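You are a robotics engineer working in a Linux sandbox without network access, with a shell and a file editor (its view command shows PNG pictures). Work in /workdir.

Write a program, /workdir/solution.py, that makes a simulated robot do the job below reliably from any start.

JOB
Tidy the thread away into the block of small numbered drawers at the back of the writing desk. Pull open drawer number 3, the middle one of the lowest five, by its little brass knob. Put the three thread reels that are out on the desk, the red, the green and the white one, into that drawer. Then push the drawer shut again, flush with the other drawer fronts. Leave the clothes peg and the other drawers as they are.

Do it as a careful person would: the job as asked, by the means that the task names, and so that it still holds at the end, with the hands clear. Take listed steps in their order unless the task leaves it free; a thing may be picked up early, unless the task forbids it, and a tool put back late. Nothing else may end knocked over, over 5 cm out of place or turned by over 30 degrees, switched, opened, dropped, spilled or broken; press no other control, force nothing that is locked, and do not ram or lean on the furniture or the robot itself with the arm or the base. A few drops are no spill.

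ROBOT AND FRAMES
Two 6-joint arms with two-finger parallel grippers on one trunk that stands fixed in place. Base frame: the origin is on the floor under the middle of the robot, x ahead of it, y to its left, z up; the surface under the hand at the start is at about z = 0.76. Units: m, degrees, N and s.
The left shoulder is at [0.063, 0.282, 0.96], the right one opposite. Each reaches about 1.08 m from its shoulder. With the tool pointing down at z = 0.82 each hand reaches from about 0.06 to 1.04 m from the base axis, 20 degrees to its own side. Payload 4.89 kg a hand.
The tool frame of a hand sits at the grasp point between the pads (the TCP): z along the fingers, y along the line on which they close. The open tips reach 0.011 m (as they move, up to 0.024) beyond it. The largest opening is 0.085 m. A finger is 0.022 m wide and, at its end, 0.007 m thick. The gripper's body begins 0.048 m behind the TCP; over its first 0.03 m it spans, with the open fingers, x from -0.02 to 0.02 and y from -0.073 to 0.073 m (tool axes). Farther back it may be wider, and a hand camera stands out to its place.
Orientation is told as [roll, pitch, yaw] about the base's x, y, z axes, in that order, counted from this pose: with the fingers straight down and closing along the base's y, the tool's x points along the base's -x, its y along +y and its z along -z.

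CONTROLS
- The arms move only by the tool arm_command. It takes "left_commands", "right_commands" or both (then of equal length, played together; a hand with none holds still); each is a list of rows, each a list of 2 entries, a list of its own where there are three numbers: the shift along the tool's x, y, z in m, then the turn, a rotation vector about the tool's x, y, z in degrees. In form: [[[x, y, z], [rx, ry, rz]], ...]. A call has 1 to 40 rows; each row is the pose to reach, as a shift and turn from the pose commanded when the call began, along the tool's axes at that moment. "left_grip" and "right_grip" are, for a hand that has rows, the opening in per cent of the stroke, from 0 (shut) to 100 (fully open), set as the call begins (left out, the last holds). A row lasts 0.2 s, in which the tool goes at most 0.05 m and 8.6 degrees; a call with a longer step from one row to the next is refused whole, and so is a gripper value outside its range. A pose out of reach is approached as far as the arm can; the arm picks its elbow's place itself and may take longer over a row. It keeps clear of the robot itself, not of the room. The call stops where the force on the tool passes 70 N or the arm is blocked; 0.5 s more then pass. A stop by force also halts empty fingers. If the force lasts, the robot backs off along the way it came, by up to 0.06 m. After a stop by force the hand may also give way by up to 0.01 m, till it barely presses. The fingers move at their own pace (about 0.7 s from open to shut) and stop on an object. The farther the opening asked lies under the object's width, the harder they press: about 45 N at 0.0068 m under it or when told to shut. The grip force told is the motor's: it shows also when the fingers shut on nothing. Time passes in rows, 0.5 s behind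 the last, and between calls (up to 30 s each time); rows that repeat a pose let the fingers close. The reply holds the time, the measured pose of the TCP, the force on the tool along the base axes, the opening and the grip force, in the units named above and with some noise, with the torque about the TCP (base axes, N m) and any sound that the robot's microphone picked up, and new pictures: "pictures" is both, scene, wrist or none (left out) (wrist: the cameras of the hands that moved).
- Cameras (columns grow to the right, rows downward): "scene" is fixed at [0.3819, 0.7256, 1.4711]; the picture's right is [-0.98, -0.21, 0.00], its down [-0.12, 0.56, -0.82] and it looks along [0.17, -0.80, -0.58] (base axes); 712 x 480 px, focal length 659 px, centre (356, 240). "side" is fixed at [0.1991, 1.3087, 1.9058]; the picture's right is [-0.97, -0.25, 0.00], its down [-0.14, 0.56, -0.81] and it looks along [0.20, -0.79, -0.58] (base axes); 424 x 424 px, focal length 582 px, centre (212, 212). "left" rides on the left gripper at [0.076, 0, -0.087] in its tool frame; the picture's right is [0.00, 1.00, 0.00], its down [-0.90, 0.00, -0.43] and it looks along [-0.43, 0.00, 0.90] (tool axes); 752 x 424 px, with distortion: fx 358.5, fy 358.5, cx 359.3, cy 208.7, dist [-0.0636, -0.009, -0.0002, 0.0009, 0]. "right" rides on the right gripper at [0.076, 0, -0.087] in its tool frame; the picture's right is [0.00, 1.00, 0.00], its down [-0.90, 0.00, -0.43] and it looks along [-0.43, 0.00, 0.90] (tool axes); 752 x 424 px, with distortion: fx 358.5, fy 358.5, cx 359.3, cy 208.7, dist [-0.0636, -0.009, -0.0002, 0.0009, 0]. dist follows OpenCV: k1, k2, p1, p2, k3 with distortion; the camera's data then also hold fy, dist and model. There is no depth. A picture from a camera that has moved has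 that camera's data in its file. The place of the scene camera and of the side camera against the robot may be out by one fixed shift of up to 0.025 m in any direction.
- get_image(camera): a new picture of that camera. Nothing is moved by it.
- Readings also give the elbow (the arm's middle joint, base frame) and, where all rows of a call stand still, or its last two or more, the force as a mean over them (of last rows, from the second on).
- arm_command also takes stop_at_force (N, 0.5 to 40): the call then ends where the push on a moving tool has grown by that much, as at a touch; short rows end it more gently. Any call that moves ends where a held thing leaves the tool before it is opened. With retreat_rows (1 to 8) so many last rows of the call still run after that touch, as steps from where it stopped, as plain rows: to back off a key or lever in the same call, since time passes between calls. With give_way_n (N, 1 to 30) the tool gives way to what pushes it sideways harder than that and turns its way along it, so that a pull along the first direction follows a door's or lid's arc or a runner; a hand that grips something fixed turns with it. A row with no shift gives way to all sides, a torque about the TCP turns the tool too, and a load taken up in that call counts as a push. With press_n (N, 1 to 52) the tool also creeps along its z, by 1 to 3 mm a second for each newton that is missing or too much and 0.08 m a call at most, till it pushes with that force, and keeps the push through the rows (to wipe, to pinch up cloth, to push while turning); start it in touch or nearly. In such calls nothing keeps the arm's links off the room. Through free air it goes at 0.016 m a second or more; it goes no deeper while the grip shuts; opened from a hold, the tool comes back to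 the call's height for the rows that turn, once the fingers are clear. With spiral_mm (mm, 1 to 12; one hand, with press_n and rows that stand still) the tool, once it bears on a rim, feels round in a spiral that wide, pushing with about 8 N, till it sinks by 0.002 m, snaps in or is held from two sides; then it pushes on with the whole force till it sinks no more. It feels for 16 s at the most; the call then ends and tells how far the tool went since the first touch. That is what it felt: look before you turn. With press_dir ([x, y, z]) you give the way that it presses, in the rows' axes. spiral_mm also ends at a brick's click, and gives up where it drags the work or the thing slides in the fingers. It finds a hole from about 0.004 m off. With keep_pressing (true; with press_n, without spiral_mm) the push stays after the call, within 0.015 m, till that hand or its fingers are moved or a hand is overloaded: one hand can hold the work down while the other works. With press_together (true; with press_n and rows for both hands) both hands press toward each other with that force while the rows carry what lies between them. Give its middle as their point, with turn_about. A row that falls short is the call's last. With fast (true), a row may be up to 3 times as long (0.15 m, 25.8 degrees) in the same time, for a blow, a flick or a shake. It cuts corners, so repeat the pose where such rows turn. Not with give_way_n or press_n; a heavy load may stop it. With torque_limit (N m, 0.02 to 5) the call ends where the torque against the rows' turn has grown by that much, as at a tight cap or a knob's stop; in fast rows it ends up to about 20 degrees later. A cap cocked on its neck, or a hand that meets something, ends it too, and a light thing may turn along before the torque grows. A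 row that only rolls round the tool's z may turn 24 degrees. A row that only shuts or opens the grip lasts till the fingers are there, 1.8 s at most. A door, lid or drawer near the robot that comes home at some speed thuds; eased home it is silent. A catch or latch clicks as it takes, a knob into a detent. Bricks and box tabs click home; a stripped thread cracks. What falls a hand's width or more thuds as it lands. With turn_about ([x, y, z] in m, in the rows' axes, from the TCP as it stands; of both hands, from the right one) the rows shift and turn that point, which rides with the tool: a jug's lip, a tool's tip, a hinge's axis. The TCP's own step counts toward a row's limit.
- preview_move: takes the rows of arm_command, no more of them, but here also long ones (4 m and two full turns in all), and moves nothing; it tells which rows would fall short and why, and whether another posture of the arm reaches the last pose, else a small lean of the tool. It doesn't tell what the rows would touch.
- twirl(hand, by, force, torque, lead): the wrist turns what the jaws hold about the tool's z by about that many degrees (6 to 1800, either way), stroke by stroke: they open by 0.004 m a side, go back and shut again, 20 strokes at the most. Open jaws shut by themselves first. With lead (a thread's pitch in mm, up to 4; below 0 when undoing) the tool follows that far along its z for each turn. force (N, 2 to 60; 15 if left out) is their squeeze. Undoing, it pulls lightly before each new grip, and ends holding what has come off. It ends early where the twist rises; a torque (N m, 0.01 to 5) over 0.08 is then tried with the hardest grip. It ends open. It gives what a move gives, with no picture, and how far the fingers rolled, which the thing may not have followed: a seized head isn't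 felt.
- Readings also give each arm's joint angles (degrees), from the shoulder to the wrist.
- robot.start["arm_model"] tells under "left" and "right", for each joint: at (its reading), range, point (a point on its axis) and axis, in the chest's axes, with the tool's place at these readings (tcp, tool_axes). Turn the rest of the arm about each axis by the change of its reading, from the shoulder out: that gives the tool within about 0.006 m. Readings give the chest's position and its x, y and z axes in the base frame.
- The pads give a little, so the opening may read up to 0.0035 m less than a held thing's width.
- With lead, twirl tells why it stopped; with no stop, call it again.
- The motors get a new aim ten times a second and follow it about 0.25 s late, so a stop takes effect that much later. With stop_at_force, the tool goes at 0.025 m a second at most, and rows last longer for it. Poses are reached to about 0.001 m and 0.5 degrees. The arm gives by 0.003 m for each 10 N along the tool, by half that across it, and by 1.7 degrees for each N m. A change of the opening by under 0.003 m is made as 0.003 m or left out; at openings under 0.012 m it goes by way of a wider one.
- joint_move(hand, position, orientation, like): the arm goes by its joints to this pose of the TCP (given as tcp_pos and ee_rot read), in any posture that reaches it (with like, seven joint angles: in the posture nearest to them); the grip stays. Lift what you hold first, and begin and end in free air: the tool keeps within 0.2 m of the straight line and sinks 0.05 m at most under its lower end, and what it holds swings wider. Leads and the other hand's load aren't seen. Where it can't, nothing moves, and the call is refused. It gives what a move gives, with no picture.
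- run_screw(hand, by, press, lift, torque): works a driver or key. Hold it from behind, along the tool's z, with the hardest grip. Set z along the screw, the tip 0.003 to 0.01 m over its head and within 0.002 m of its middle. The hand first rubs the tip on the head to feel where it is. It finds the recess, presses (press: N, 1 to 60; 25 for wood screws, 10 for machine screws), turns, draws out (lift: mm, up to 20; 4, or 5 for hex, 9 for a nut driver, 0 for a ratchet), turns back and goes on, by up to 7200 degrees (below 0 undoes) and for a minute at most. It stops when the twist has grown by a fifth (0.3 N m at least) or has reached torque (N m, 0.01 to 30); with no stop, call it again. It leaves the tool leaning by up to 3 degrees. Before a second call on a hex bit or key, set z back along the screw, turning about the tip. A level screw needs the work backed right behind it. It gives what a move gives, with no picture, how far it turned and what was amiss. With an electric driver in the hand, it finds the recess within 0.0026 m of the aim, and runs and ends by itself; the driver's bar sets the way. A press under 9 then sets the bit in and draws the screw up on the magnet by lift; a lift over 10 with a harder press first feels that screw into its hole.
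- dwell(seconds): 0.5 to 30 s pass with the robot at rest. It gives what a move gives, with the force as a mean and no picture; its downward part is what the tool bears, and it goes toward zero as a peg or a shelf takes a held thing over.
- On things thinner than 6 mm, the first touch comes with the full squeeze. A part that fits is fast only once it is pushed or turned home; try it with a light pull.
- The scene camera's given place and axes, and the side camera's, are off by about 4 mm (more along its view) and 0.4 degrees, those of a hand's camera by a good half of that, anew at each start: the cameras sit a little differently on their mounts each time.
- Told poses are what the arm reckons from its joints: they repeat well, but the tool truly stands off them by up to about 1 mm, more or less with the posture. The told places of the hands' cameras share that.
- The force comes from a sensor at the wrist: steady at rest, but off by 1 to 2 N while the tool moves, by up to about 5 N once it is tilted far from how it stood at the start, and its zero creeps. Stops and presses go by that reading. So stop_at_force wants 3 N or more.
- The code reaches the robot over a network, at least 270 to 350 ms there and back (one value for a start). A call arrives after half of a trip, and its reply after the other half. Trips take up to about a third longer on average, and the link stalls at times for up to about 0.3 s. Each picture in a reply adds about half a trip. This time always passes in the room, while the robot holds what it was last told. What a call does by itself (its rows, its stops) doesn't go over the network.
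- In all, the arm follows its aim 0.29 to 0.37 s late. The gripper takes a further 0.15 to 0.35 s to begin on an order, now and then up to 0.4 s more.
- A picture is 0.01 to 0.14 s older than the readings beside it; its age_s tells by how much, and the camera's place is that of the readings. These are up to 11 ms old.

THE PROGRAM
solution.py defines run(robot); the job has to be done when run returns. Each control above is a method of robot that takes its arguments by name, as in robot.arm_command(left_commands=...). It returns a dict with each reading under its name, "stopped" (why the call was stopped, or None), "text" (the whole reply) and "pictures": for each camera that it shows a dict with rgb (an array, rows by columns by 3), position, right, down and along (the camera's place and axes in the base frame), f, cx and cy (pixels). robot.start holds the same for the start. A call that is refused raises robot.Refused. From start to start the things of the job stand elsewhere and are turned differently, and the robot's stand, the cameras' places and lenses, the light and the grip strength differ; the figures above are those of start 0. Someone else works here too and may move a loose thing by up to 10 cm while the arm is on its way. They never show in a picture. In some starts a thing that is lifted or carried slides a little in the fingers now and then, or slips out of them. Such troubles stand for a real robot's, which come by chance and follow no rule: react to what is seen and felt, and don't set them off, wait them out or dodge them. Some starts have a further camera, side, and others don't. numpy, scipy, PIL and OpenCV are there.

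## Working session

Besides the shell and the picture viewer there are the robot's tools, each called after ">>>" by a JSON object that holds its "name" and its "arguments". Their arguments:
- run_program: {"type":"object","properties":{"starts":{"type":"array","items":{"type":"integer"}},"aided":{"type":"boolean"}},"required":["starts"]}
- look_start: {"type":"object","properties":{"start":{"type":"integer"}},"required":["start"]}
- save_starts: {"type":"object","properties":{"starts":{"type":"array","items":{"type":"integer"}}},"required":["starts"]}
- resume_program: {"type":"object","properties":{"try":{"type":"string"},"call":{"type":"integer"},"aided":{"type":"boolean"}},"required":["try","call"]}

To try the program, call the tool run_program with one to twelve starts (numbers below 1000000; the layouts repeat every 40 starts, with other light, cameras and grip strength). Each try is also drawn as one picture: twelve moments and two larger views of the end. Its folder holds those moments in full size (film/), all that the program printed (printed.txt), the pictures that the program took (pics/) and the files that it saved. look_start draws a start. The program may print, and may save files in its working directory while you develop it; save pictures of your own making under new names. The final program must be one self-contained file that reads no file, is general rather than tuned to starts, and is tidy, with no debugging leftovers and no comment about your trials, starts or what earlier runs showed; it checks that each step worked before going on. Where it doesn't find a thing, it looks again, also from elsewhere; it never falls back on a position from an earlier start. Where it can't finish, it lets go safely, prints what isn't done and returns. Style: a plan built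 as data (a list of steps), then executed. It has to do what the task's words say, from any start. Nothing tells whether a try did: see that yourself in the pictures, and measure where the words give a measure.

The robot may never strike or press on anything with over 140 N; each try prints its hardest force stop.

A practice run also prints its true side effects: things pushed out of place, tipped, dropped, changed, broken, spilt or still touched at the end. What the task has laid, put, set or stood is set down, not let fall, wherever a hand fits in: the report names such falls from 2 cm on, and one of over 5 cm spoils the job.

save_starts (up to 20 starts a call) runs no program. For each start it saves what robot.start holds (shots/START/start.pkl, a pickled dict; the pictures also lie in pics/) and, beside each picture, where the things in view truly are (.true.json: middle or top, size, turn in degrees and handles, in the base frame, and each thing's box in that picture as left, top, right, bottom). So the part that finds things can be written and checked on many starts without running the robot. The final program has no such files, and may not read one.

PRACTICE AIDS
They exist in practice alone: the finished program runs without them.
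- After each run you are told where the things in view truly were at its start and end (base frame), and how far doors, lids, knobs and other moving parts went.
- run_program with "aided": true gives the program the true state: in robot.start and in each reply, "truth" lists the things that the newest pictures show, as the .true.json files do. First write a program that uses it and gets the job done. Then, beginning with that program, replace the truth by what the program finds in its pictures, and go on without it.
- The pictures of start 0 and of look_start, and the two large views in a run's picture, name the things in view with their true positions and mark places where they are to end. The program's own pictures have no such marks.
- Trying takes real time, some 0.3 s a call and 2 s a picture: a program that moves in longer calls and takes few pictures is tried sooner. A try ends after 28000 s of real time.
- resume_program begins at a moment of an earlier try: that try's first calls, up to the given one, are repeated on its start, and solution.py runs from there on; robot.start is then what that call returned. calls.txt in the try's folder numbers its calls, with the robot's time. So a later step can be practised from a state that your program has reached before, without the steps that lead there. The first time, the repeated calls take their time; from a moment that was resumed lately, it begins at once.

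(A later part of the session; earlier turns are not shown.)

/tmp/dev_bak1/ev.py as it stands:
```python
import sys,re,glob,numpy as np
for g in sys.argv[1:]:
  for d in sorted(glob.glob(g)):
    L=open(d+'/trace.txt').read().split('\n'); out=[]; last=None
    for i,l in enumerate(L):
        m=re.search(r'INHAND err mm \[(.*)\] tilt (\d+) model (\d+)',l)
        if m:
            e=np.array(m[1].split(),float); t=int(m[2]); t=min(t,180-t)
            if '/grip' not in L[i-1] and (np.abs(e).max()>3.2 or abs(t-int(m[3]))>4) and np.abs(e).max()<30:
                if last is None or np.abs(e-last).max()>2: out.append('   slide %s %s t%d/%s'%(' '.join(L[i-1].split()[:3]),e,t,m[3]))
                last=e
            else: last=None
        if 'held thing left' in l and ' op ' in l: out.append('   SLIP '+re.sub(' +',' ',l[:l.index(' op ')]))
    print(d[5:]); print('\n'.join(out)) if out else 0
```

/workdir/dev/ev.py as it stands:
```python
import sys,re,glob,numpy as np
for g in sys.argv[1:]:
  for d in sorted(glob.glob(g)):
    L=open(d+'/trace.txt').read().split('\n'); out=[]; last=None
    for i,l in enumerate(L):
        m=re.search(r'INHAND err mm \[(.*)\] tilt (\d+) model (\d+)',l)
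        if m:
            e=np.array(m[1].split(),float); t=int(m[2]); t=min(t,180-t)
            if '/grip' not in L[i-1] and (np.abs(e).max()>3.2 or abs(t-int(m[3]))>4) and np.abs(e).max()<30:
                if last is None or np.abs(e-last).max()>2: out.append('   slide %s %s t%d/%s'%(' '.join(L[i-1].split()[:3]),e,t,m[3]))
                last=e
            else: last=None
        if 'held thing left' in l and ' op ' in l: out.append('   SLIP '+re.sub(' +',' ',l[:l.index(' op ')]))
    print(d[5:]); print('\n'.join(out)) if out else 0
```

>>> {"name": "run_program", "arguments": {"starts": [31,11,12,13,14,15,16,28], "aided": true}}

```text
start 31: the program ran to its end; ended at 367 s after 142 calls; force stops 0; side effects: none; picture: runs/010_start31/film.png
truly, at the start (base frame, m): sewing drawer number three middle [0.948, 0.02, 0.815], slid to 0.0 (shut 0.0, open 0.133); thread reel middle [0.772, 0.024, 0.781], turned 115.0 degrees; thread reel middle [0.638, -0.361, 0.781], turned 96.0 degrees; thread reel middle [0.574, -0.217, 0.781], turned 65.0 degrees; sewing drawer number twelve middle [0.948, 0.199, 1.045], slid to 0.0 (shut 0.0, open 0.133); sewing drawer number thirteen middle [0.948, 0.02, 1.045], slid to 0.0 (shut 0.0, open 0.133); clothes peg middle [0.695, -0.35, 0.765], turned -90.0 degrees
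truly, at the end (base frame, m): sewing drawer number three middle [0.948, 0.02, 0.815], slid to 0.0 (shut 0.0, open 0.133); thread reel middle [0.937, -0.028, 0.804], turned 121.0 degrees; thread reel middle [0.958, 0.021, 0.804], turned 92.0 degrees; thread reel middle [0.932, 0.066, 0.804], turned 91.0 degrees; desk fan vanes middle [0.853, -0.6, 1.025], turned to 0.0 degrees (shut 0.0, open 180.0); sewing drawer number eleven middle [0.948, 0.378, 1.045], slid to 0.0 (shut 0.0, open 0.133); desk fan speed dial middle [0.825, -0.6, 0.807], turned to 0.0 degrees (shut 0.0, open 120.0); sewing drawer number twelve middle [0.948, 0.199, 1.045], slid to 0.0 (shut 0.0, open 0.133); desk fan middle [0.895, -0.6, 0.959], turned -90.0 degrees; sewing drawer number six middle [0.948, 0.378, 0.93], slid to 0.0 (shut 0.0, open 0.133); thread reel middle [0.991, 0.407, 1.034], turned -85.0 degrees; sewing drawer number seven middle [0.948, 0.199, 0.93], slid to 0.0 (shut 0.0, open 0.133); thread reel middle [0.991, 0.225, 1.034], turned -87.0 degrees
truly, parts that move: sewing drawer number three slides from 0 (shut) to 133 (open) mm: 0 at the start, 0 to 132.6 on the way, 0 at the end; sewing drawer number twelve slides from 0 (shut) to 133 (open) mm: 0 at the start, 0 to 0 on the way, 0 at the end; sewing drawer number thirteen slides from 0 (shut) to 133 (open) mm: 0 at the start, 0 to 0 on the way, 0 at the end; desk fan vanes turns from 0 (shut) to 180 (open) degrees: 0 at the start, 0 to 0 on the way, 0 at the end; desk fan speed dial turns from 0 (shut) to 120 (open) degrees: 0 at the start, 0 to 0 on the way, 0 at the end; sewing drawer number eight slides from 0 (shut) to 133 (open) mm: 0 at the start, 0 to 0 on the way, 0 at the end; sewing drawer number seven slides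 from 0 (shut) to 133 (open) mm: 0 at the start, 0 to 0 on the way, 0 at the end; sewing drawer number fourteen slides from 0 (shut) to 133 (open) mm: 0 at the start, 0 to 0 on the way, 0 at the end
Done: draw the hands back.
Done: find the block of drawers.
Done: measure where drawer 3 is.
Done: clear the way and pull drawer 3 open.
Trying again: the fingers did not shut on the reel.
Trying again: the left hand did not arrive: stopped in row 7 (left hand): the held thing left the tool; the commanded pose is now the measured one.
Done: put the three reels into the drawer.
Done: push the drawer shut.
Done: take the hands clear.

start 11: the program ran to its end; ended at 342 s after 128 calls; force stops 0; side effects: none; picture: runs/010_start11/film.png
truly, at the start (base frame, m): sewing drawer number three middle [0.898, 0.02, 0.815], slid to 0.0 (shut 0.0, open 0.133); thread reel middle [0.571, 0.035, 0.781], turned -154.0 degrees; thread reel middle [0.749, -0.267, 0.781], turned 149.0 degrees; thread reel middle [0.656, -0.243, 0.781], turned -77.0 degrees; sewing drawer number twelve middle [0.898, 0.199, 1.045], slid to 0.0 (shut 0.0, open 0.133); sewing drawer number thirteen middle [0.898, 0.02, 1.045], slid to 0.0 (shut 0.0, open 0.133); sewing drawer number fourteen middle [0.898, -0.159, 1.045], slid to 0.0 (shut 0.0, open 0.133); sewing drawer number fifteen middle [0.898, -0.338, 1.045], slid to 0.0 (shut 0.0, open 0.133); clothes peg middle [0.707, -0.35, 0.765], turned -90.0 degrees; sewing drawer number seven middle [0.898, 0.199, 0.93], slid to 0.0 (shut 0.0, open 0.133); sewing drawer number eight middle [0.898, 0.02, 0.93], slid to 0.0 (shut 0.0, open 0.133); sewing drawer number nine middle [0.898, -0.159, 0.93], slid to 0.0 (shut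 0.0, open 0.133); sewing drawer number ten middle [0.898, -0.338, 0.93], slid to 0.0 (shut 0.0, open 0.133); sewing drawer number eleven middle [0.898, 0.378, 1.045], slid to 0.0 (shut 0.0, open 0.133)
truly, at the end (base frame, m): sewing drawer number three middle [0.898, 0.02, 0.815], slid to 0.0 (shut 0.0, open 0.133); thread reel middle [0.882, 0.068, 0.804], turned -155.0 degrees; thread reel middle [0.909, 0.023, 0.804], turned 140.0 degrees; thread reel middle [0.885, -0.027, 0.804], turned -93.0 degrees; desk fan vanes middle [0.803, -0.6, 1.025], turned to 0.0 degrees (shut 0.0, open 180.0); sewing drawer number eleven middle [0.898, 0.378, 1.045], slid to 0.0 (shut 0.0, open 0.133); sewing drawer number twelve middle [0.898, 0.199, 1.045], slid to 0.0 (shut 0.0, open 0.133); sewing drawer number six middle [0.898, 0.378, 0.93], slid to 0.0 (shut 0.0, open 0.133); sewing drawer number seven middle [0.898, 0.199, 0.93], slid to 0.0 (shut 0.0, open 0.133); desk fan middle [0.845, -0.6, 0.959], turned -90.0 degrees; desk fan speed dial middle [0.775, -0.6, 0.807], turned to 0.0 degrees (shut 0.0, open 120.0)
truly, parts that move: sewing drawer number three slides from 0 (shut) to 133 (open) mm: 0 at the start, 0 to 132.6 on the way, 0 at the end; sewing drawer number twelve slides from 0 (shut) to 133 (open) mm: 0 at the start, 0 to 0 on the way, 0 at the end; sewing drawer number thirteen slides from 0 (shut) to 133 (open) mm: 0 at the start, 0 to 0 on the way, 0 at the end; sewing drawer number fourteen slides from 0 (shut) to 133 (open) mm: 0 at the start, 0 to 0 on the way, 0 at the end; sewing drawer number fifteen slides from 0 (shut) to 133 (open) mm: 0 at the start, 0 to 0 on the way, 0 at the end; sewing drawer number seven slides from 0 (shut) to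 133 (open) mm: 0 at the start, 0 to 0 on the way, 0 at the end; sewing drawer number eight slides from 0 (shut) to 133 (open) mm: 0 at the start, 0 to 0 on the way, 0 at the end; sewing drawer number nine slides from 0 (shut) to 133 (open) mm: 0 at the start, 0 to 0 on the way, 0 at the end
Done: draw the hands back.
Done: find the block of drawers.
Done: measure where drawer 3 is.
Done: clear the way and pull drawer 3 open.
Trying again: the left hand did not arrive: stopped in row 14 (left hand): the held thing left the tool; the commanded pose is now the measured one.
Trying again: the fingers did not shut on the reel.
Done: put the three reels into the drawer.
Done: push the drawer shut.
Done: take the hands clear.

start 12: the program ran to its end; ended at 413 s after 157 calls; force stops 0; side effects: none; picture: runs/010_start12/film.png
truly, at the start (base frame, m): sewing drawer number three middle [0.948, 0.17, 0.815], slid to 0.0 (shut 0.0, open 0.133); thread reel middle [0.777, 0.171, 0.781], turned 55.0 degrees; thread reel middle [0.706, 0.073, 0.781], turned 9.0 degrees; thread reel middle [0.56, -0.082, 0.781], turned -165.0 degrees; sewing drawer number twelve middle [0.948, 0.349, 1.045], slid to 0.0 (shut 0.0, open 0.133); sewing drawer number eleven middle [0.948, 0.528, 1.045], slid to 0.0 (shut 0.0, open 0.133)
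truly, at the end (base frame, m): sewing drawer number three middle [0.948, 0.17, 0.815], slid to 0.0 (shut 0.0, open 0.133); thread reel middle [0.935, 0.124, 0.804], turned 54.0 degrees; thread reel middle [0.956, 0.173, 0.804], turned 131.0 degrees; thread reel middle [0.933, 0.219, 0.804], turned -165.0 degrees; desk fan vanes middle [0.853, -0.45, 1.025], turned to 0.0 degrees (shut 0.0, open 180.0); sewing drawer number eleven middle [0.948, 0.528, 1.045], slid to 0.0 (shut 0.0, open 0.133); desk fan speed dial middle [0.825, -0.45, 0.807], turned to 0.0 degrees (shut 0.0, open 120.0); sewing drawer number twelve middle [0.948, 0.349, 1.045], slid to 0.0 (shut 0.0, open 0.133); desk fan middle [0.895, -0.45, 0.959], turned -90.0 degrees; sewing drawer number six middle [0.948, 0.528, 0.93], slid to 0.0 (shut 0.0, open 0.133); sewing drawer number seven middle [0.948, 0.349, 0.93], slid to 0.0 (shut 0.0, open 0.133); clothes peg middle [0.607, -0.2, 0.765], turned -90.0 degrees
truly, parts that move: sewing drawer number three slides from 0 (shut) to 133 (open) mm: 0 at the start, 0 to 132.6 on the way, 0 at the end; sewing drawer number twelve slides from 0 (shut) to 133 (open) mm: 0 at the start, 0 to 0 on the way, 0 at the end; sewing drawer number eleven slides from 0 (shut) to 133 (open) mm: 0 at the start, 0 to 0 on the way, 0 at the end; desk fan vanes turns from 0 (shut) to 180 (open) degrees: 0 at the start, 0 to 0 on the way, 0 at the end; desk fan speed dial turns from 0 (shut) to 120 (open) degrees: 0 at the start, 0 to 0 on the way, 0 at the end; sewing drawer number thirteen slides from 0 (shut) to 133 (open) mm: 0 at the start, 0 to 0 on the way, 0 at the end; sewing drawer number eight slides from 0 (shut) to 133 (open) mm: 0 at the start, 0 to 0 on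 the way, 0 at the end; sewing drawer number seven slides from 0 (shut) to 133 (open) mm: 0 at the start, 0 to 0 on the way, 0 at the end
Done: draw the hands back.
Done: find the block of drawers.
Done: measure where drawer 3 is.
Done: clear the way and pull drawer 3 open.
Trying again: the left hand did not arrive: stopped in row 10 (left hand): the held thing left the tool; the commanded pose is now the measured one.
Pushing the drawer in for a moment to get at a reel.
Done: put the three reels into the drawer.
Done: push the drawer shut.
Done: take the hands clear.

start 13: the program ran to its end; ended at 474 s after 182 calls; force stops 0; side effects: none; picture: runs/010_start13/film.png
truly, at the start (base frame, m): sewing drawer number three middle [0.848, 0.02, 0.815], slid to 0.0 (shut 0.0, open 0.133); thread reel middle [0.725, -0.14, 0.781], turned -178.0 degrees; thread reel middle [0.643, -0.354, 0.781], turned -73.0 degrees; thread reel middle [0.462, -0.245, 0.781], turned 75.0 degrees; sewing drawer number twelve middle [0.848, 0.199, 1.045], slid to 0.0 (shut 0.0, open 0.133); sewing drawer number thirteen middle [0.848, 0.02, 1.045], slid to 0.0 (shut 0.0, open 0.133); thread reel middle [0.893, 0.173, 1.034], turned -92.0 degrees; thread reel middle [0.891, 0.225, 1.034], turned -87.0 degrees; sewing drawer number eleven middle [0.848, 0.378, 1.045], slid to 0.0 (shut 0.0, open 0.133); sewing drawer number seven middle [0.848, 0.199, 0.93], slid to 0.0 (shut 0.0, open 0.133); sewing drawer number fifteen middle [0.848, -0.338, 1.045], slid to 0.0 (shut 0.0, open 0.133); sewing drawer number eight middle [0.848, 0.02, 0.93], slid to 0.0 (shut 0.0, open 0.133); coat button middle [0.891, -0.006, 1.015], turned -98.0 degrees; desk fan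 vanes middle [0.753, -0.6, 1.025], turned to 0.0 degrees (shut 0.0, open 180.0); sewing drawer number six middle [0.848, 0.378, 0.93], slid to 0.0 (shut 0.0, open 0.133); sewing drawer number fourteen middle [0.848, -0.159, 1.045], slid to 0.0 (shut 0.0, open 0.133)
truly, at the end (base frame, m): sewing drawer number three middle [0.848, 0.02, 0.815], slid to 0.0 (shut 0.0, open 0.133); thread reel middle [0.856, 0.021, 0.804], turned 103.0 degrees; thread reel middle [0.835, -0.025, 0.804], turned 88.0 degrees; thread reel middle [0.827, 0.07, 0.804], turned -68.0 degrees; desk fan vanes middle [0.753, -0.6, 1.025], turned to 0.0 degrees (shut 0.0, open 180.0); sewing drawer number eleven middle [0.848, 0.378, 1.045], slid to 0.0 (shut 0.0, open 0.133); sewing drawer number twelve middle [0.848, 0.199, 1.045], slid to 0.0 (shut 0.0, open 0.133); sewing drawer number six middle [0.848, 0.378, 0.93], slid to 0.0 (shut 0.0, open 0.133); sewing drawer number seven middle [0.848, 0.199, 0.93], slid to 0.0 (shut 0.0, open 0.133); thread reel middle [0.891, 0.225, 1.034], turned -87.0 degrees; desk fan speed dial middle [0.725, -0.6, 0.807], turned to 0.0 degrees (shut 0.0, open 120.0); desk fan middle [0.795, -0.6, 0.959], turned -90.0 degrees; thread reel middle [0.893, 0.173, 1.034], turned -92.0 degrees
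truly, parts that move: sewing drawer number three slides from 0 (shut) to 133 (open) mm: 0 at the start, 0 to 132.6 on the way, 0 at the end; sewing drawer number twelve slides from 0 (shut) to 133 (open) mm: 0 at the start, 0 to 0 on the way, 0 at the end; sewing drawer number thirteen slides from 0 (shut) to 133 (open) mm: 0 at the start, 0 to 0 on the way, 0 at the end; sewing drawer number eleven slides from 0 (shut) to 133 (open) mm: 0 at the start, 0 to 0 on the way, 0 at the end; sewing drawer number seven slides from 0 (shut) to 133 (open) mm: 0 at the start, 0 to 0 on the way, 0 at the end; sewing drawer number fifteen slides from 0 (shut) to 133 (open) mm: 0 at the start, 0 to 0 on the way, 0 at the end; sewing drawer number eight slides from 0 (shut) to 133 (open) mm: 0 at the start, 0 to 0 on the way, 0 at the end; desk fan vanes turns from 0 (shut) to 180 (open) degrees: 0 at the start, 0 to 0 on the way, 0 at the end
Done: draw the hands back.
Done: find the block of drawers.
Done: measure where drawer 3 is.
Done: clear the way and pull drawer 3 open.
Trying again: the left hand did not arrive: stopped in row 14 (left hand): the held thing left the tool; the commanded pose is now the measured one.
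Trying again: the left hand did not arrive: stopped in row 10 (left hand): the held thing left the tool; the commanded pose is now the measured one.
Trying again: the left hand did not arrive: stopped in row 12 (left hand): the held thing left the tool; the commanded pose is now the measured one.
Trying again: the left hand did not arrive: stopped in row 18 (left hand): the held thing left the tool; the commanded pose is now the measured one.
Trying again: the left hand did not arrive: stopped in row 4 (left hand): the held thing left the tool; the commanded pose is now the measured one.
Done: put the three reels into the drawer.
Done: push the drawer shut.
Done: take the hands clear.

start 14: the program ran to its end; ended at 244 s after 93 calls; force stops 0; side effects: none; picture: runs/010_start14/film.png
truly, at the start (base frame, m): sewing drawer number three middle [0.898, 0.17, 0.815], slid to 0.0 (shut 0.0, open 0.133); thread reel middle [0.72, 0.096, 0.781], turned -75.0 degrees; thread reel middle [0.577, 0.134, 0.781], turned -70.0 degrees; thread reel middle [0.532, 0.005, 0.781], turned -20.0 degrees; sewing drawer number twelve middle [0.898, 0.35, 1.045], slid to 0.0 (shut 0.0, open 0.133); sewing drawer number thirteen middle [0.898, 0.17, 1.045], slid to 0.0 (shut 0.0, open 0.133); sewing drawer number fourteen middle [0.898, -0.009, 1.045], slid to 0.0 (shut 0.0, open 0.133)
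truly, at the end (base frame, m): sewing drawer number three middle [0.898, 0.17, 0.815], slid to 0.0 (shut 0.0, open 0.133); thread reel middle [0.907, 0.171, 0.804], turned -75.0 degrees; thread reel middle [0.884, 0.122, 0.804], turned -72.0 degrees; thread reel middle [0.884, 0.218, 0.804], turned -16.0 degrees; desk fan vanes middle [0.803, -0.45, 1.025], turned to 0.0 degrees (shut 0.0, open 180.0); sewing drawer number eleven middle [0.898, 0.529, 1.045], slid to 0.0 (shut 0.0, open 0.133); desk fan speed dial middle [0.775, -0.45, 0.807], turned to 0.0 degrees (shut 0.0, open 120.0); desk fan middle [0.845, -0.45, 0.959], turned -90.0 degrees; sewing drawer number twelve middle [0.898, 0.35, 1.045], slid to 0.0 (shut 0.0, open 0.133); sewing drawer number six middle [0.898, 0.529, 0.93], slid to 0.0 (shut 0.0, open 0.133); thread reel middle [0.941, 0.502, 1.034], turned -90.0 degrees; thread reel middle [0.941, 0.557, 1.034], turned -85.0 degrees; sewing drawer number seven middle [0.898, 0.35, 0.93], slid to 0.0 (shut 0.0, open 0.133); thread reel middle [0.941, 0.375, 1.034], turned -87.0 degrees; thread reel middle [0.943, 0.323, 1.034], turned -92.0 degrees
truly, parts that move: sewing drawer number three slides from 0 (shut) to 133 (open) mm: 0 at the start, 0 to 132.6 on the way, 0 at the end; sewing drawer number twelve slides from 0 (shut) to 133 (open) mm: 0 at the start, 0 to 0 on the way, 0 at the end; sewing drawer number thirteen slides from 0 (shut) to 133 (open) mm: 0 at the start, 0 to 0 on the way, 0 at the end; sewing drawer number fourteen slides from 0 (shut) to 133 (open) mm: 0 at the start, 0 to 0 on the way, 0 at the end; desk fan vanes turns from 0 (shut) to 180 (open) degrees: 0 at the start, 0 to 0 on the way, 0 at the end; desk fan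 speed dial turns from 0 (shut) to 120 (open) degrees: 0 at the start, 0 to 0 on the way, 0 at the end; sewing drawer number eight slides from 0 (shut) to 133 (open) mm: 0 at the start, 0 to 0 on the way, 0 at the end; sewing drawer number seven slides from 0 (shut) to 133 (open) mm: 0 at the start, 0 to 0 on the way, 0 at the end
Done: draw the hands back.
Done: find the block of drawers.
Done: measure where drawer 3 is.
Done: clear the way and pull drawer 3 open.
Done: put the three reels into the drawer.
Done: push the drawer shut.
Done: take the hands clear.

start 15: the program ran to its end; ended at 255 s after 93 calls; force stops 0; side effects: none; picture: runs/010_start15/film.png
truly, at the start (base frame, m): sewing drawer number three middle [0.848, 0.07, 0.815], slid to 0.0 (shut 0.0, open 0.133); thread reel middle [0.621, -0.04, 0.781], turned 80.0 degrees; thread reel middle [0.49, -0.055, 0.781], turned -176.0 degrees; thread reel middle [0.505, -0.165, 0.781], turned 141.0 degrees; sewing drawer number twelve middle [0.848, 0.249, 1.045], slid to 0.0 (shut 0.0, open 0.133); sewing drawer number fifteen middle [0.848, -0.288, 1.045], slid to 0.0 (shut 0.0, open 0.133); sewing drawer number eleven middle [0.848, 0.428, 1.045], slid to 0.0 (shut 0.0, open 0.133); sewing drawer number fourteen middle [0.848, -0.109, 1.045], slid to 0.0 (shut 0.0, open 0.133); sewing drawer number seven middle [0.848, 0.249, 0.93], slid to 0.0 (shut 0.0, open 0.133); sewing drawer number ten middle [0.848, -0.288, 0.93], slid to 0.0 (shut 0.0, open 0.133); sewing drawer number nine middle [0.848, -0.109, 0.93], slid to 0.0 (shut 0.0, open 0.133); sewing drawer number six middle [0.848, 0.428, 0.93], slid to 0.0 (shut 0.0, open 0.133); sewing drawer number thirteen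 middle [0.848, 0.07, 1.045], slid to 0.0 (shut 0.0, open 0.133); clothes peg middle [0.55, -0.264, 0.765], turned -90.0 degrees; sewing drawer number eight middle [0.848, 0.07, 0.93], slid to 0.0 (shut 0.0, open 0.133); desk fan vanes middle [0.753, -0.55, 1.025], turned to 0.0 degrees (shut 0.0, open 180.0)
truly, at the end (base frame, m): sewing drawer number three middle [0.848, 0.07, 0.815], slid to 0.0 (shut 0.0, open 0.133); thread reel middle [0.859, 0.075, 0.804], turned 80.0 degrees; thread reel middle [0.833, 0.117, 0.804], turned -175.0 degrees; thread reel middle [0.835, 0.027, 0.804], turned 139.0 degrees; desk fan vanes middle [0.753, -0.55, 1.025], turned to 0.0 degrees (shut 0.0, open 180.0); sewing drawer number eleven middle [0.848, 0.428, 1.045], slid to 0.0 (shut 0.0, open 0.133); desk fan speed dial middle [0.725, -0.55, 0.807], turned to 0.0 degrees (shut 0.0, open 120.0); sewing drawer number twelve middle [0.848, 0.249, 1.045], slid to 0.0 (shut 0.0, open 0.133); desk fan middle [0.795, -0.55, 0.959], turned -90.0 degrees; sewing drawer number six middle [0.848, 0.428, 0.93], slid to 0.0 (shut 0.0, open 0.133); sewing drawer number seven middle [0.848, 0.249, 0.93], slid to 0.0 (shut 0.0, open 0.133)
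truly, parts that move: sewing drawer number three slides from 0 (shut) to 133 (open) mm: 0 at the start, 0 to 132.6 on the way, 0 at the end; sewing drawer number twelve slides from 0 (shut) to 133 (open) mm: 0 at the start, 0 to 0 on the way, 0 at the end; sewing drawer number fifteen slides from 0 (shut) to 133 (open) mm: 0 at the start, 0 to 0 on the way, 0 at the end; sewing drawer number eleven slides from 0 (shut) to 133 (open) mm: 0 at the start, 0 to 0 on the way, 0 at the end; sewing drawer number fourteen slides from 0 (shut) to 133 (open) mm: 0 at the start, 0 to 0 on the way, 0 at the end; sewing drawer number seven slides from 0 (shut) to 133 (open) mm: 0 at the start, 0 to 0 on the way, 0 at the end; sewing drawer number ten slides from 0 (shut) to 133 (open) mm: 0 at the start, 0 to 0 on the way, 0 at the end; sewing drawer number nine slides from 0 (shut) to 133 (open) mm: 0 at the start, 0 to 0 on the way, 0 at the end
Done: draw the hands back.
Done: find the block of drawers.
Done: measure where drawer 3 is.
Done: clear the way and pull drawer 3 open.
Done: put the three reels into the drawer.
Done: push the drawer shut.
Done: take the hands clear.

start 16: the program crashed; ended at 414 s after 153 calls; force stops 0; side effects: none; picture: runs/010_start16/film.png
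truly, at the start (base frame, m): sewing drawer number three middle [0.748, 0.12, 0.815], slid to 0.0 (shut 0.0, open 0.133); thread reel middle [0.561, 0.073, 0.781], turned -115.0 degrees; thread reel middle [0.399, -0.119, 0.781], turned 30.0 degrees; thread reel middle [0.364, -0.175, 0.781], turned -93.0 degrees; sewing drawer number fifteen middle [0.748, -0.238, 1.045], slid to 0.0 (shut 0.0, open 0.133); sewing drawer number twelve middle [0.748, 0.299, 1.045], slid to 0.0 (shut 0.0, open 0.133); thread reel middle [0.79, -0.264, 1.034], turned -93.0 degrees; thread reel middle [0.793, 0.273, 1.034], turned -92.0 degrees; thread reel middle [0.791, 0.325, 1.034], turned -87.0 degrees; sewing drawer number ten middle [0.748, -0.238, 0.93], slid to 0.0 (shut 0.0, open 0.133); sewing drawer number fourteen middle [0.748, -0.059, 1.045], slid to 0.0 (shut 0.0, open 0.133); thread reel middle [0.791, -0.086, 1.034], turned -91.0 degrees; sewing drawer number thirteen middle [0.748, 0.12, 1.045], slid to 0.0 (shut 0.0, open 0.133); sewing drawer number seven middle [0.748, 0.299, 0.93], slid to 0.0 (shut 0.0, open 0.133); sewing drawer number eleven middle [0.748, 0.478, 1.045], slid to 0.0 (shut 0.0, open 0.133); thread reel middle [0.791, 0.452, 1.034], turned -90.0 degrees
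truly, at the end (base frame, m): sewing drawer number three middle [0.615, 0.12, 0.815], slid to 0.1326 (shut 0.0, open 0.133); thread reel middle [0.603, 0.073, 0.804], turned -109.0 degrees; inside of the sewing drawer number three top [0.659, 0.12, 0.783], turned -90.0 degrees; thread reel middle [0.62, 0.128, 0.804], turned -70.0 degrees; thread reel middle [0.651, 0.236, 0.785], turned 137.0 degrees; thread reel middle [0.658, 0.148, 0.804], turned -98.0 degrees; sewing drawer number two middle [0.748, 0.299, 0.815], slid to -0.0 (shut 0.0, open 0.133); sewing drawer number seven middle [0.748, 0.299, 0.93], slid to 0.0 (shut 0.0, open 0.133); thread reel middle [0.659, 0.093, 0.804], turned -87.0 degrees; top desk drawer middle [0.536, 0.37, 0.606], slid to 0.0 (shut 0.0, open 0.351); sewing drawer number one middle [0.748, 0.478, 0.815], slid to 0.0 (shut 0.0, open 0.133); sewing drawer number twelve middle [0.748, 0.299, 1.045], slid to 0.0 (shut 0.0, open 0.133); sewing drawer number eight middle [0.748, 0.12, 0.93], slid to 0.0 (shut 0.0, open 0.133); sewing drawer number six middle [0.748, 0.478, 0.93], slid to 0.0 (shut 0.0, open 0.133); desk fan vanes middle [0.653, -0.5, 1.025], turned to 0.0 degrees (shut 0.0, open 180.0); thread reel middle [0.793, 0.273, 1.034], turned -92.0 degrees
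truly, parts that move: sewing drawer number three slides from 0 (shut) to 133 (open) mm: 0 at the start, 0 to 132.6 on the way, 132.6 at the end; sewing drawer number fifteen slides from 0 (shut) to 133 (open) mm: 0 at the start, 0 to 0 on the way, 0 at the end; sewing drawer number twelve slides from 0 (shut) to 133 (open) mm: 0 at the start, 0 to 0 on the way, 0 at the end; sewing drawer number ten slides from 0 (shut) to 133 (open) mm: 0 at the start, 0 to 0 on the way, 0 at the end; sewing drawer number fourteen slides from 0 (shut) to 133 (open) mm: 0 at the start, 0 to 0 on the way, 0 at the end; sewing drawer number thirteen slides from 0 (shut) to 133 (open) mm: 0 at the start, 0 to 0 on the way, 0 at the end; sewing drawer number seven slides from 0 (shut) to 133 (open) mm: 0 at the start, 0 to 0 on the way, 0 at the end; sewing drawer number eleven slides from 0 (shut) to 133 (open) mm: 0 at the start, 0 to 0 on the way, 0 at the end
Done: draw the hands back.
Done: find the block of drawers.
Done: measure where drawer 3 is.
Done: clear the way and pull drawer 3 open.
Trying again: the reel did not come to rest where it should.
Trying again: the reel is no longer where it was.
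Trying again: the reel did not come to rest where it should.
Trying again: the reel did not come to rest where it should.
Traceback (most recent call last):
  File "solution.py", line 1162, in carry_out
    if step(job):
       ~~~~^^^^^
  File "solution.py", line 1115, in stow_reels
    self.stow(ready[0], place)
    ~~~~~~~~~^^^^^^^^^^^^^^^^^
  File "solution.py", line 1019, in stow
    self.set_down(self.left, pose, up, OVER_DRAWER)
    ~~~~~~~~~~~~~^^^^^^^^^^^^^^^^^^^^^^^^^^^^^^^^^^
  File "solution.py", line 941, in set_down
    raise Blocked("the reel did not come to rest where it should")
<run_path>.Blocked: the reel did not come to rest where it should

During handling of the above exception, another exception occurred:

Traceback (most recent call last):
  File "solution.py", line 1236, in run
    try: _run(_Spy(robot))
         ~~~~^^^^^^^^^^^^^
  File "solution.py", line 1173, in run
    if not carry_out(job, step, attempts):
           ~~~~~~~~~^^^^^^^^^^^^^^^^^^^^^
  File "solution.py", line 1166, in carry_out
    job.recover()
    ~~~~~~~~~~~^^
  File "solution.py", line 1144, in recover
    self.put_on_desk(arm)
    ~~~~~~~~~~~~~~~~^^^^^
  File "solution.py", line 973, in put_on_desk
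    self.set_down(arm, pose, EZ, HOVER)
    ~~~~~~~~~~~~~^^^^^^^^^^^^^^^^^^^^^^
  File "solution.py", line 935, in set_down
    arm.go(pose.moved(height * up), load=self.load)
    ~~~~~~^^^^^^^^^^^^^^^^^^^^^^^^^^^^^^^^^^^^^^^^^
  File "solution.py", line 697, in go
    raise Trouble(f"the {self.hand} hand did not arrive: {stopped}")
<run_path>.Trouble: the left hand did not arrive: stopped in row 12 (left hand): the held thing left the tool; the commanded pose is now the measured one

start 28: the program ran to its end; ended at 250 s after 93 calls; force stops 0; side effects: none; picture: runs/010_start28/film.png
truly, at the start (base frame, m): sewing drawer number three middle [0.948, 0.12, 0.815], slid to 0.0 (shut 0.0, open 0.133); thread reel middle [0.727, -0.015, 0.781], turned -42.0 degrees; thread reel middle [0.732, -0.073, 0.781], turned -134.0 degrees; thread reel middle [0.582, -0.118, 0.781], turned 127.0 degrees; clothes peg middle [0.65, -0.285, 0.765], turned -90.0 degrees; sewing drawer number fifteen middle [0.948, -0.238, 1.045], slid to 0.0 (shut 0.0, open 0.133); sewing drawer number fourteen middle [0.948, -0.059, 1.045], slid to 0.0 (shut 0.0, open 0.133)
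truly, at the end (base frame, m): sewing drawer number three middle [0.948, 0.12, 0.815], slid to 0.0 (shut 0.0, open 0.133); thread reel middle [0.933, 0.074, 0.804], turned -90.0 degrees; thread reel middle [0.957, 0.12, 0.804], turned -133.0 degrees; thread reel middle [0.934, 0.167, 0.804], turned 129.0 degrees; desk fan vanes middle [0.853, -0.5, 1.025], turned to 0.0 degrees (shut 0.0, open 180.0); sewing drawer number eleven middle [0.948, 0.478, 1.045], slid to 0.0 (shut 0.0, open 0.133); desk fan speed dial middle [0.825, -0.5, 0.807], turned to 0.0 degrees (shut 0.0, open 120.0); sewing drawer number twelve middle [0.948, 0.299, 1.045], slid to 0.0 (shut 0.0, open 0.133); desk fan middle [0.895, -0.5, 0.959], turned -90.0 degrees; sewing drawer number six middle [0.948, 0.478, 0.93], slid to 0.0 (shut 0.0, open 0.133); sewing drawer number seven middle [0.948, 0.299, 0.93], slid to 0.0 (shut 0.0, open 0.133); thread reel middle [0.991, 0.325, 1.034], turned -87.0 degrees; clothes peg middle [0.65, -0.285, 0.765], turned -90.0 degrees
truly, parts that move: sewing drawer number three slides from 0 (shut) to 133 (open) mm: 0 at the start, 0 to 132.6 on the way, 0 at the end; sewing drawer number fifteen slides from 0 (shut) to 133 (open) mm: 0 at the start, 0 to 0 on the way, 0 at the end; sewing drawer number fourteen slides from 0 (shut) to 133 (open) mm: 0 at the start, 0 to 0 on the way, 0 at the end; desk fan vanes turns from 0 (shut) to 180 (open) degrees: 0 at the start, 0 to 0 on the way, 0 at the end; desk fan speed dial turns from 0 (shut) to 120 (open) degrees: 0 at the start, 0 to 0 on the way, 0 at the end; sewing drawer number thirteen slides from 0 (shut) to 133 (open) mm: 0 at the start, 0 to 0 on the way, 0 at the end; sewing drawer number twelve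 slides from 0 (shut) to 133 (open) mm: 0 at the start, 0 to 0 on the way, 0 at the end; sewing drawer number eight slides from 0 (shut) to 133 (open) mm: 0 at the start, 0 to 0 on the way, 0 at the end
Done: draw the hands back.
Done: find the block of drawers.
Done: measure where drawer 3 is.
Done: clear the way and pull drawer 3 open.
Done: put the three reels into the drawer.
Done: push the drawer shut.
Done: take the hands clear.
```

```bash
cd /workdir; python3 dev/ev.py 'runs/010*'
```

```text
010_start11
   SLIP  147.9 l stow_reels/stow/go 16 [-0.1057 -0.0445 0.931 ] [-0.1, 0.0, -0.4]
010_start12
   SLIP  177.4 l stow_reels/stow/go 14 [-0.1331 -0.0782 0.9307] [0.0, 0.0, 0.0]
010_start13
   SLIP  76.5 l stow_reels/stow/go 19 [-0.1664 -0.0868 0.9313] [0.0, 0.0, 0.0]
   SLIP  102.2 l stow_reels/stow/go 14 [-0.1628 -0.0602 0.9312] [0.1, 0.3, -0.1]
   SLIP  129.1 l stow_reels/shift/put_on_desk/set_down/go 23 [-0.2376 -0.1101 0.8408] [-21.6, 15.7, 49.8]
   SLIP  235.7 l stow_reels/shift/put_on_desk/set_down/go 30 [-0.2386 0.0311 0.8581] [-0.3, -14.4, -11.1]
   SLIP  345.6 l stow_reels/stow/go 13 [-0.1101 -0.1393 0.8712] [-0.2, -14.3, -0.2]
010_start14
010_start15
010_start16
   slide 106.8 l stow_reels/stow/take [-0.4  0.1 15.4] t7/0
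   slide 111.6 l stow_reels/stow/go [17.5 -0.2  5.3] t62/0
   slide 113.8 l stow_reels/stow/set_down/go [19.3 -0.2 -0.1] t87/20
   slide 225.2 l stow_reels/shift/take [-2.2  1.1 -1.1] t85/90
   slide 232.4 l stow_reels/shift/put_on_desk/set_down [-18.5   0.4   3.2] t0/0
   slide 410.9 l recover [0.2 0.3 1. ] t6/0
   SLIP  414.1 l recover/put_on_desk/set_down/go 12 [-0.1347 0.1796 0.8598] [0.1, -14.2, 0.0]
010_start28
010_start31
   SLIP  256.8 l stow_reels/stow/go 15 [-0.1635 0.1018 0.9015] [0.1, -14.0, -0.1]
```

```bash
cd /workdir; cat dev/p3.py
```

```text
# ---------------------------------------------------------------- room for the arms

@cache
def hand_points(opening):
    """Points all over the gripper's surface, in the tool frame."""
    points = [circles(np.outer(np.arange(-0.102, -0.2, -0.012), EZ), EZ, 0.039).reshape(-1, 3)]
    for part in hand_parts(opening):
        box = part.reshape(2, 2, 2, 3)
        counts = [2 + int(np.linalg.norm(np.diff(box, axis=i), axis=-1).max() / 0.009)
                  for i in range(3)]
        weights = [np.linspace([1, 0], [0, 1], count) for count in counts]
        shell = np.ones(counts, bool)
        shell[1:-1, 1:-1, 1:-1] = False
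        points.append(np.einsum("ai,bj,ck,ijkd->abcd", *weights, box)[shell])
    return np.vstack(points)


def drawer_boxes(pulled):
    """The front, knob, sides and floor of drawer 3 when it is pulled out so far."""
    inner = FRONT_THICKNESS - pulled
    return [((-pulled, -FRONT_HALF_WIDTH, DESK_Z), (inner, FRONT_HALF_WIDTH, FRONT_TOP)),
            ((-pulled - KNOB_LENGTH, -KNOB_RADIUS, KNOB_Z - KNOB_RADIUS),
             (-pulled, KNOB_RADIUS, KNOB_Z + KNOB_RADIUS)),
            ((inner, INNER_HALF_WIDTH, DESK_Z), (0.03, INNER_HALF_WIDTH + 0.008, RIM_Z)),
            ((inner, -INNER_HALF_WIDTH - 0.008, DESK_Z), (0.03, -INNER_HALF_WIDTH, RIM_Z)),
            ((inner, -INNER_HALF_WIDTH, DESK_Z), (0.03, INNER_HALF_WIDTH, FLOOR_Z - 0.01))]


class Room:
    """What is known of the desk and of the things on it."""

    def __init__(self):
        self.desk = np.zeros(3)
        self.pulled = 0.0
        self.reels = []
        self.contents = []
        self.parked = []
        self.clutter = np.zeros((0, 3))

    @property
    def is_open(self):
        return bool(self.pulled > TRAVEL - 0.004)

    def to_desk(self, position, axes):
        back = turn(EZ, -self.desk[2])
        return Pose(back @ (np.array(position) - [self.desk[0], self.desk[1], 0]), back @ axes)

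    def distance(self, points, spare=None):
        """From each point to the nearest thing; the desk top counts as a little lower than it is."""
        boxes = [BLOCK, *FAN, *KNOBS, *self.parked, *drawer_boxes(self.pulled)]
        low, high = points.min(0) - 0.1, points.max(0) + 0.1
        gaps = [points[:, 2] - DESK_Z + 0.01]
        gaps += [np.linalg.norm(points - points.clip(a, b), axis=1) for a, b in boxes
                 if np.all(a < high) and np.all(b > low)]
        gaps += [reel.distance(points) for reel in self.reels + self.contents * self.is_open
                 if reel is not spare]
        return np.min(gaps, 0)


# ---------------------------------------------------------------- moving the arms

class Trouble(Exception):
    """Something did not go as intended."""


class Blocked(Trouble):
    """A reel could not be set down where it was meant to stand."""


class Arm:
    """One arm with its gripper and camera."""

    def __init__(self, robot, hand, room):
        self.robot, self.hand, self.room = robot, hand, room
        self.side = 1 if hand == "left" else -1
        self.reply = robot.start
        self.mount = np.zeros(6)
        self.aim = self.measured()
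        self.hub = np.add(robot.start["chest position"], robot.start["arm_model"][hand]["point"][0])

    def reading(self, name):
        return np.array(self.reply[f"{self.hand}_{name}"])

    def measured(self):
        rotation = Rotation.from_euler("xyz", self.reading("ee_rot"), degrees=True)
        return Pose(self.reading("tcp_pos"), rotation.as_matrix() @ hand_axes(0))

    @property
    def pose(self):
        measured = self.measured()
        return self.room.to_desk(measured.position, measured.axes)

    @property
    def opening(self):
        return float(self.reading("opening"))

    def links(self, pose):
        """Points along the wrist and the forearm with the tool at a pose; None if out of reach."""
        hub = self.room.to_desk(self.hub, np.eye(3)).position
        tool = pose.axes[:, 2]
        wrist = pose.position - 0.242 * tool
        x, y, _ = wrist - hub
        if np.hypot(x, y) < 0.27:
            return None
        heading = np.arctan2(y, x) + self.side * np.arcsin(0.1333 / np.hypot(x, y))
        ahead, across, _ = turn(EZ, np.degrees(heading)).T
        knuckle = np.cross(tool, across)
        if np.linalg.norm(knuckle) < 0.5:
            return None
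        knuckle /= np.linalg.norm(knuckle)
        bend = wrist - 0.1 * knuckle
        forearm_end = bend + self.side * 0.1333 * across
        out, up = (forearm_end - hub) @ ahead, forearm_end[2] - hub[2]
        span = np.hypot(out, up)
        if not 0.17 < span < 0.81 or out < 0.1 or knuckle @ pose.axes[:, 0] > 0.85:
            return None
        rise = np.arctan2(up, out) + np.arccos((0.425 ** 2 + span ** 2 - 0.392 ** 2) / (0.85 * span))
        elbow = hub + 0.425 * (np.cos(rise) * ahead + np.sin(rise) * EZ)
        return np.vstack([np.linspace(wrist - 0.02 * tool, wrist + 0.02 * tool, 2),
                          np.linspace(wrist, bend - 0.025 * knuckle, 5),
                          np.linspace(bend, forearm_end + self.side * 0.025 * across, 6),
                          np.linspace(forearm_end, elbow, 10)])

    def clearance(self, poses, opening, load=None, spare=None, floor=0.0):
        """The least room round the arm, the hand and its load at these poses; -1 out of reach."""
        points = hand_points(round(opening, 3))
        if load is not None:
            rings = load.centre + np.linspace(-0.5, 0.5, 4)[:, None] * REEL_LENGTH * load.axis
            points = np.vstack([points, *circles(rings, load.axis, REEL_RADIUS)])
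        least = np.inf
        for pose in poses:
            links = self.links(pose)
            if links is None:
                return -1.0
            least = min(least, self.room.distance(links).min() - 0.055,
                        self.room.distance(pose.carry(points), spare).min())
            if least <= floor:
                break
        return least

    def ways(self, goal, laden):
        """Ways to the goal, the plainest first. A load stays low over the desk as long as it can."""
        start = self.pose
        back = (start.position - goal.position) * [1, 1, 0]
        rise = goal.position[2] - start.position[2]
        if laden and rise > 0.02:
            for standoff in (0.14, 0.17, 0.2, 0.23):
                top = goal.moved(back * standoff / max(np.linalg.norm(back), standoff))
                top = top.moved(min(-0.11 - top.position[0], 0) * EX)
                yield [Pose(top.position - rise * EZ, start.axes), top, goal]
        for x, height in product((0.0, -0.14, -0.24), (0.0, 0.885, 0.955, 1.05)):
            ends = [p.moved(max(height - p.position[2], 0) * EZ) for p in (start, goal)]
            yield [ends[0], *(p.moved(min(x - p.position[0], 0) * EX) for p in ends), ends[1], goal]

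    def route(self, goal, opening, load=None):
        """Poses that lead to the goal through free air."""
        start = self.pose
        needed = max(0.002, min(0.006, 0.6 * self.clearance([start, goal], opening, load)))
        for way in self.ways(goal, load is not None):
            way = [b for a, b in pairwise([start] + way) if b is goal or not (
                np.allclose(a.position, b.position) and np.allclose(a.axes, b.axes))]
            steps = (p for a, b in pairwise([start] + way) for p in a.steps_to(b, 0.015, 6))
            if self.clearance(steps, opening, load, floor=needed) > needed:
                return way
        raise Trouble(f"the {self.hand} hand has no free way")

    def move(self, poses, step=0.04, opening=None, rest=1, **options):
        """Go straight through the poses, a step to each row; returns why it stopped, if it did."""
        start = self.room.to_desk(self.aim.position, self.aim.axes)
        path = [p for a, b in pairwise([start] + poses) for p in a.steps_to(b, step, 7.5)]
        path += [(path or [start])[-1]] * rest
        if opening is not None:
            options[f"{self.hand}_grip"] = float(np.clip(100 * opening / FULL_OPENING, 0, 100))
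        for first in range(0, len(path), 40):
            rows = [[(start.axes.T @ (p.position - start.position)).tolist(),
                     Rotation.from_matrix(start.axes.T @ p.axes).as_rotvec(degrees=True).tolist()]
                    for p in path[first:first + 40]]
            self.reply = self.robot.arm_command(**{f"{self.hand}_commands": rows}, **options)
            if self.reply["stopped"]:
                self.aim = self.measured()
                return self.reply["stopped"]
            self.follow(*rows[-1])
            start = self.room.to_desk(self.aim.position, self.aim.axes)
        return None

    def follow(self, shift, spin):
        """Keep track of the commanded pose, drawing it a little toward the measured one."""
        aim = Pose(self.aim.carry(np.array(shift)), self.aim.axes @ turn(spin, 1.0))
        measured = self.measured()
        off = measured.position - aim.position
        twist = Rotation.from_matrix(aim.axes.T @ measured.axes).as_rotvec(degrees=True)
        share = 0.3 if np.linalg.norm(off) < 0.012 and np.linalg.norm(twist) < 6 else 1.0
        self.aim = Pose(aim.position + share * off, aim.axes @ turn(twist, share))

    def go(self, goal, opening=None, load=None):
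        """Travel to a pose in free air, pausing at the corners so as not to cut them."""
        way = self.route(goal, max(self.opening, opening or 0), load)
        way = [pose for corner in way[:-1] for pose in (corner, corner)] + [goal]
        stopped = self.move(way, 0.04 if load is None else 0.03, opening)
        if stopped or np.linalg.norm(self.pose.position - goal.position) > 0.01:
            raise Trouble(f"the {self.hand} hand did not arrive: {stopped}")

    def grip(self, opening):
        self.move([], opening=opening, rest=6)

    def picture(self):
        return self.robot.get_image(camera=self.hand)["pictures"][self.hand]

    def view(self):
        return View(self.picture(), self.room.desk, self.mount)
```

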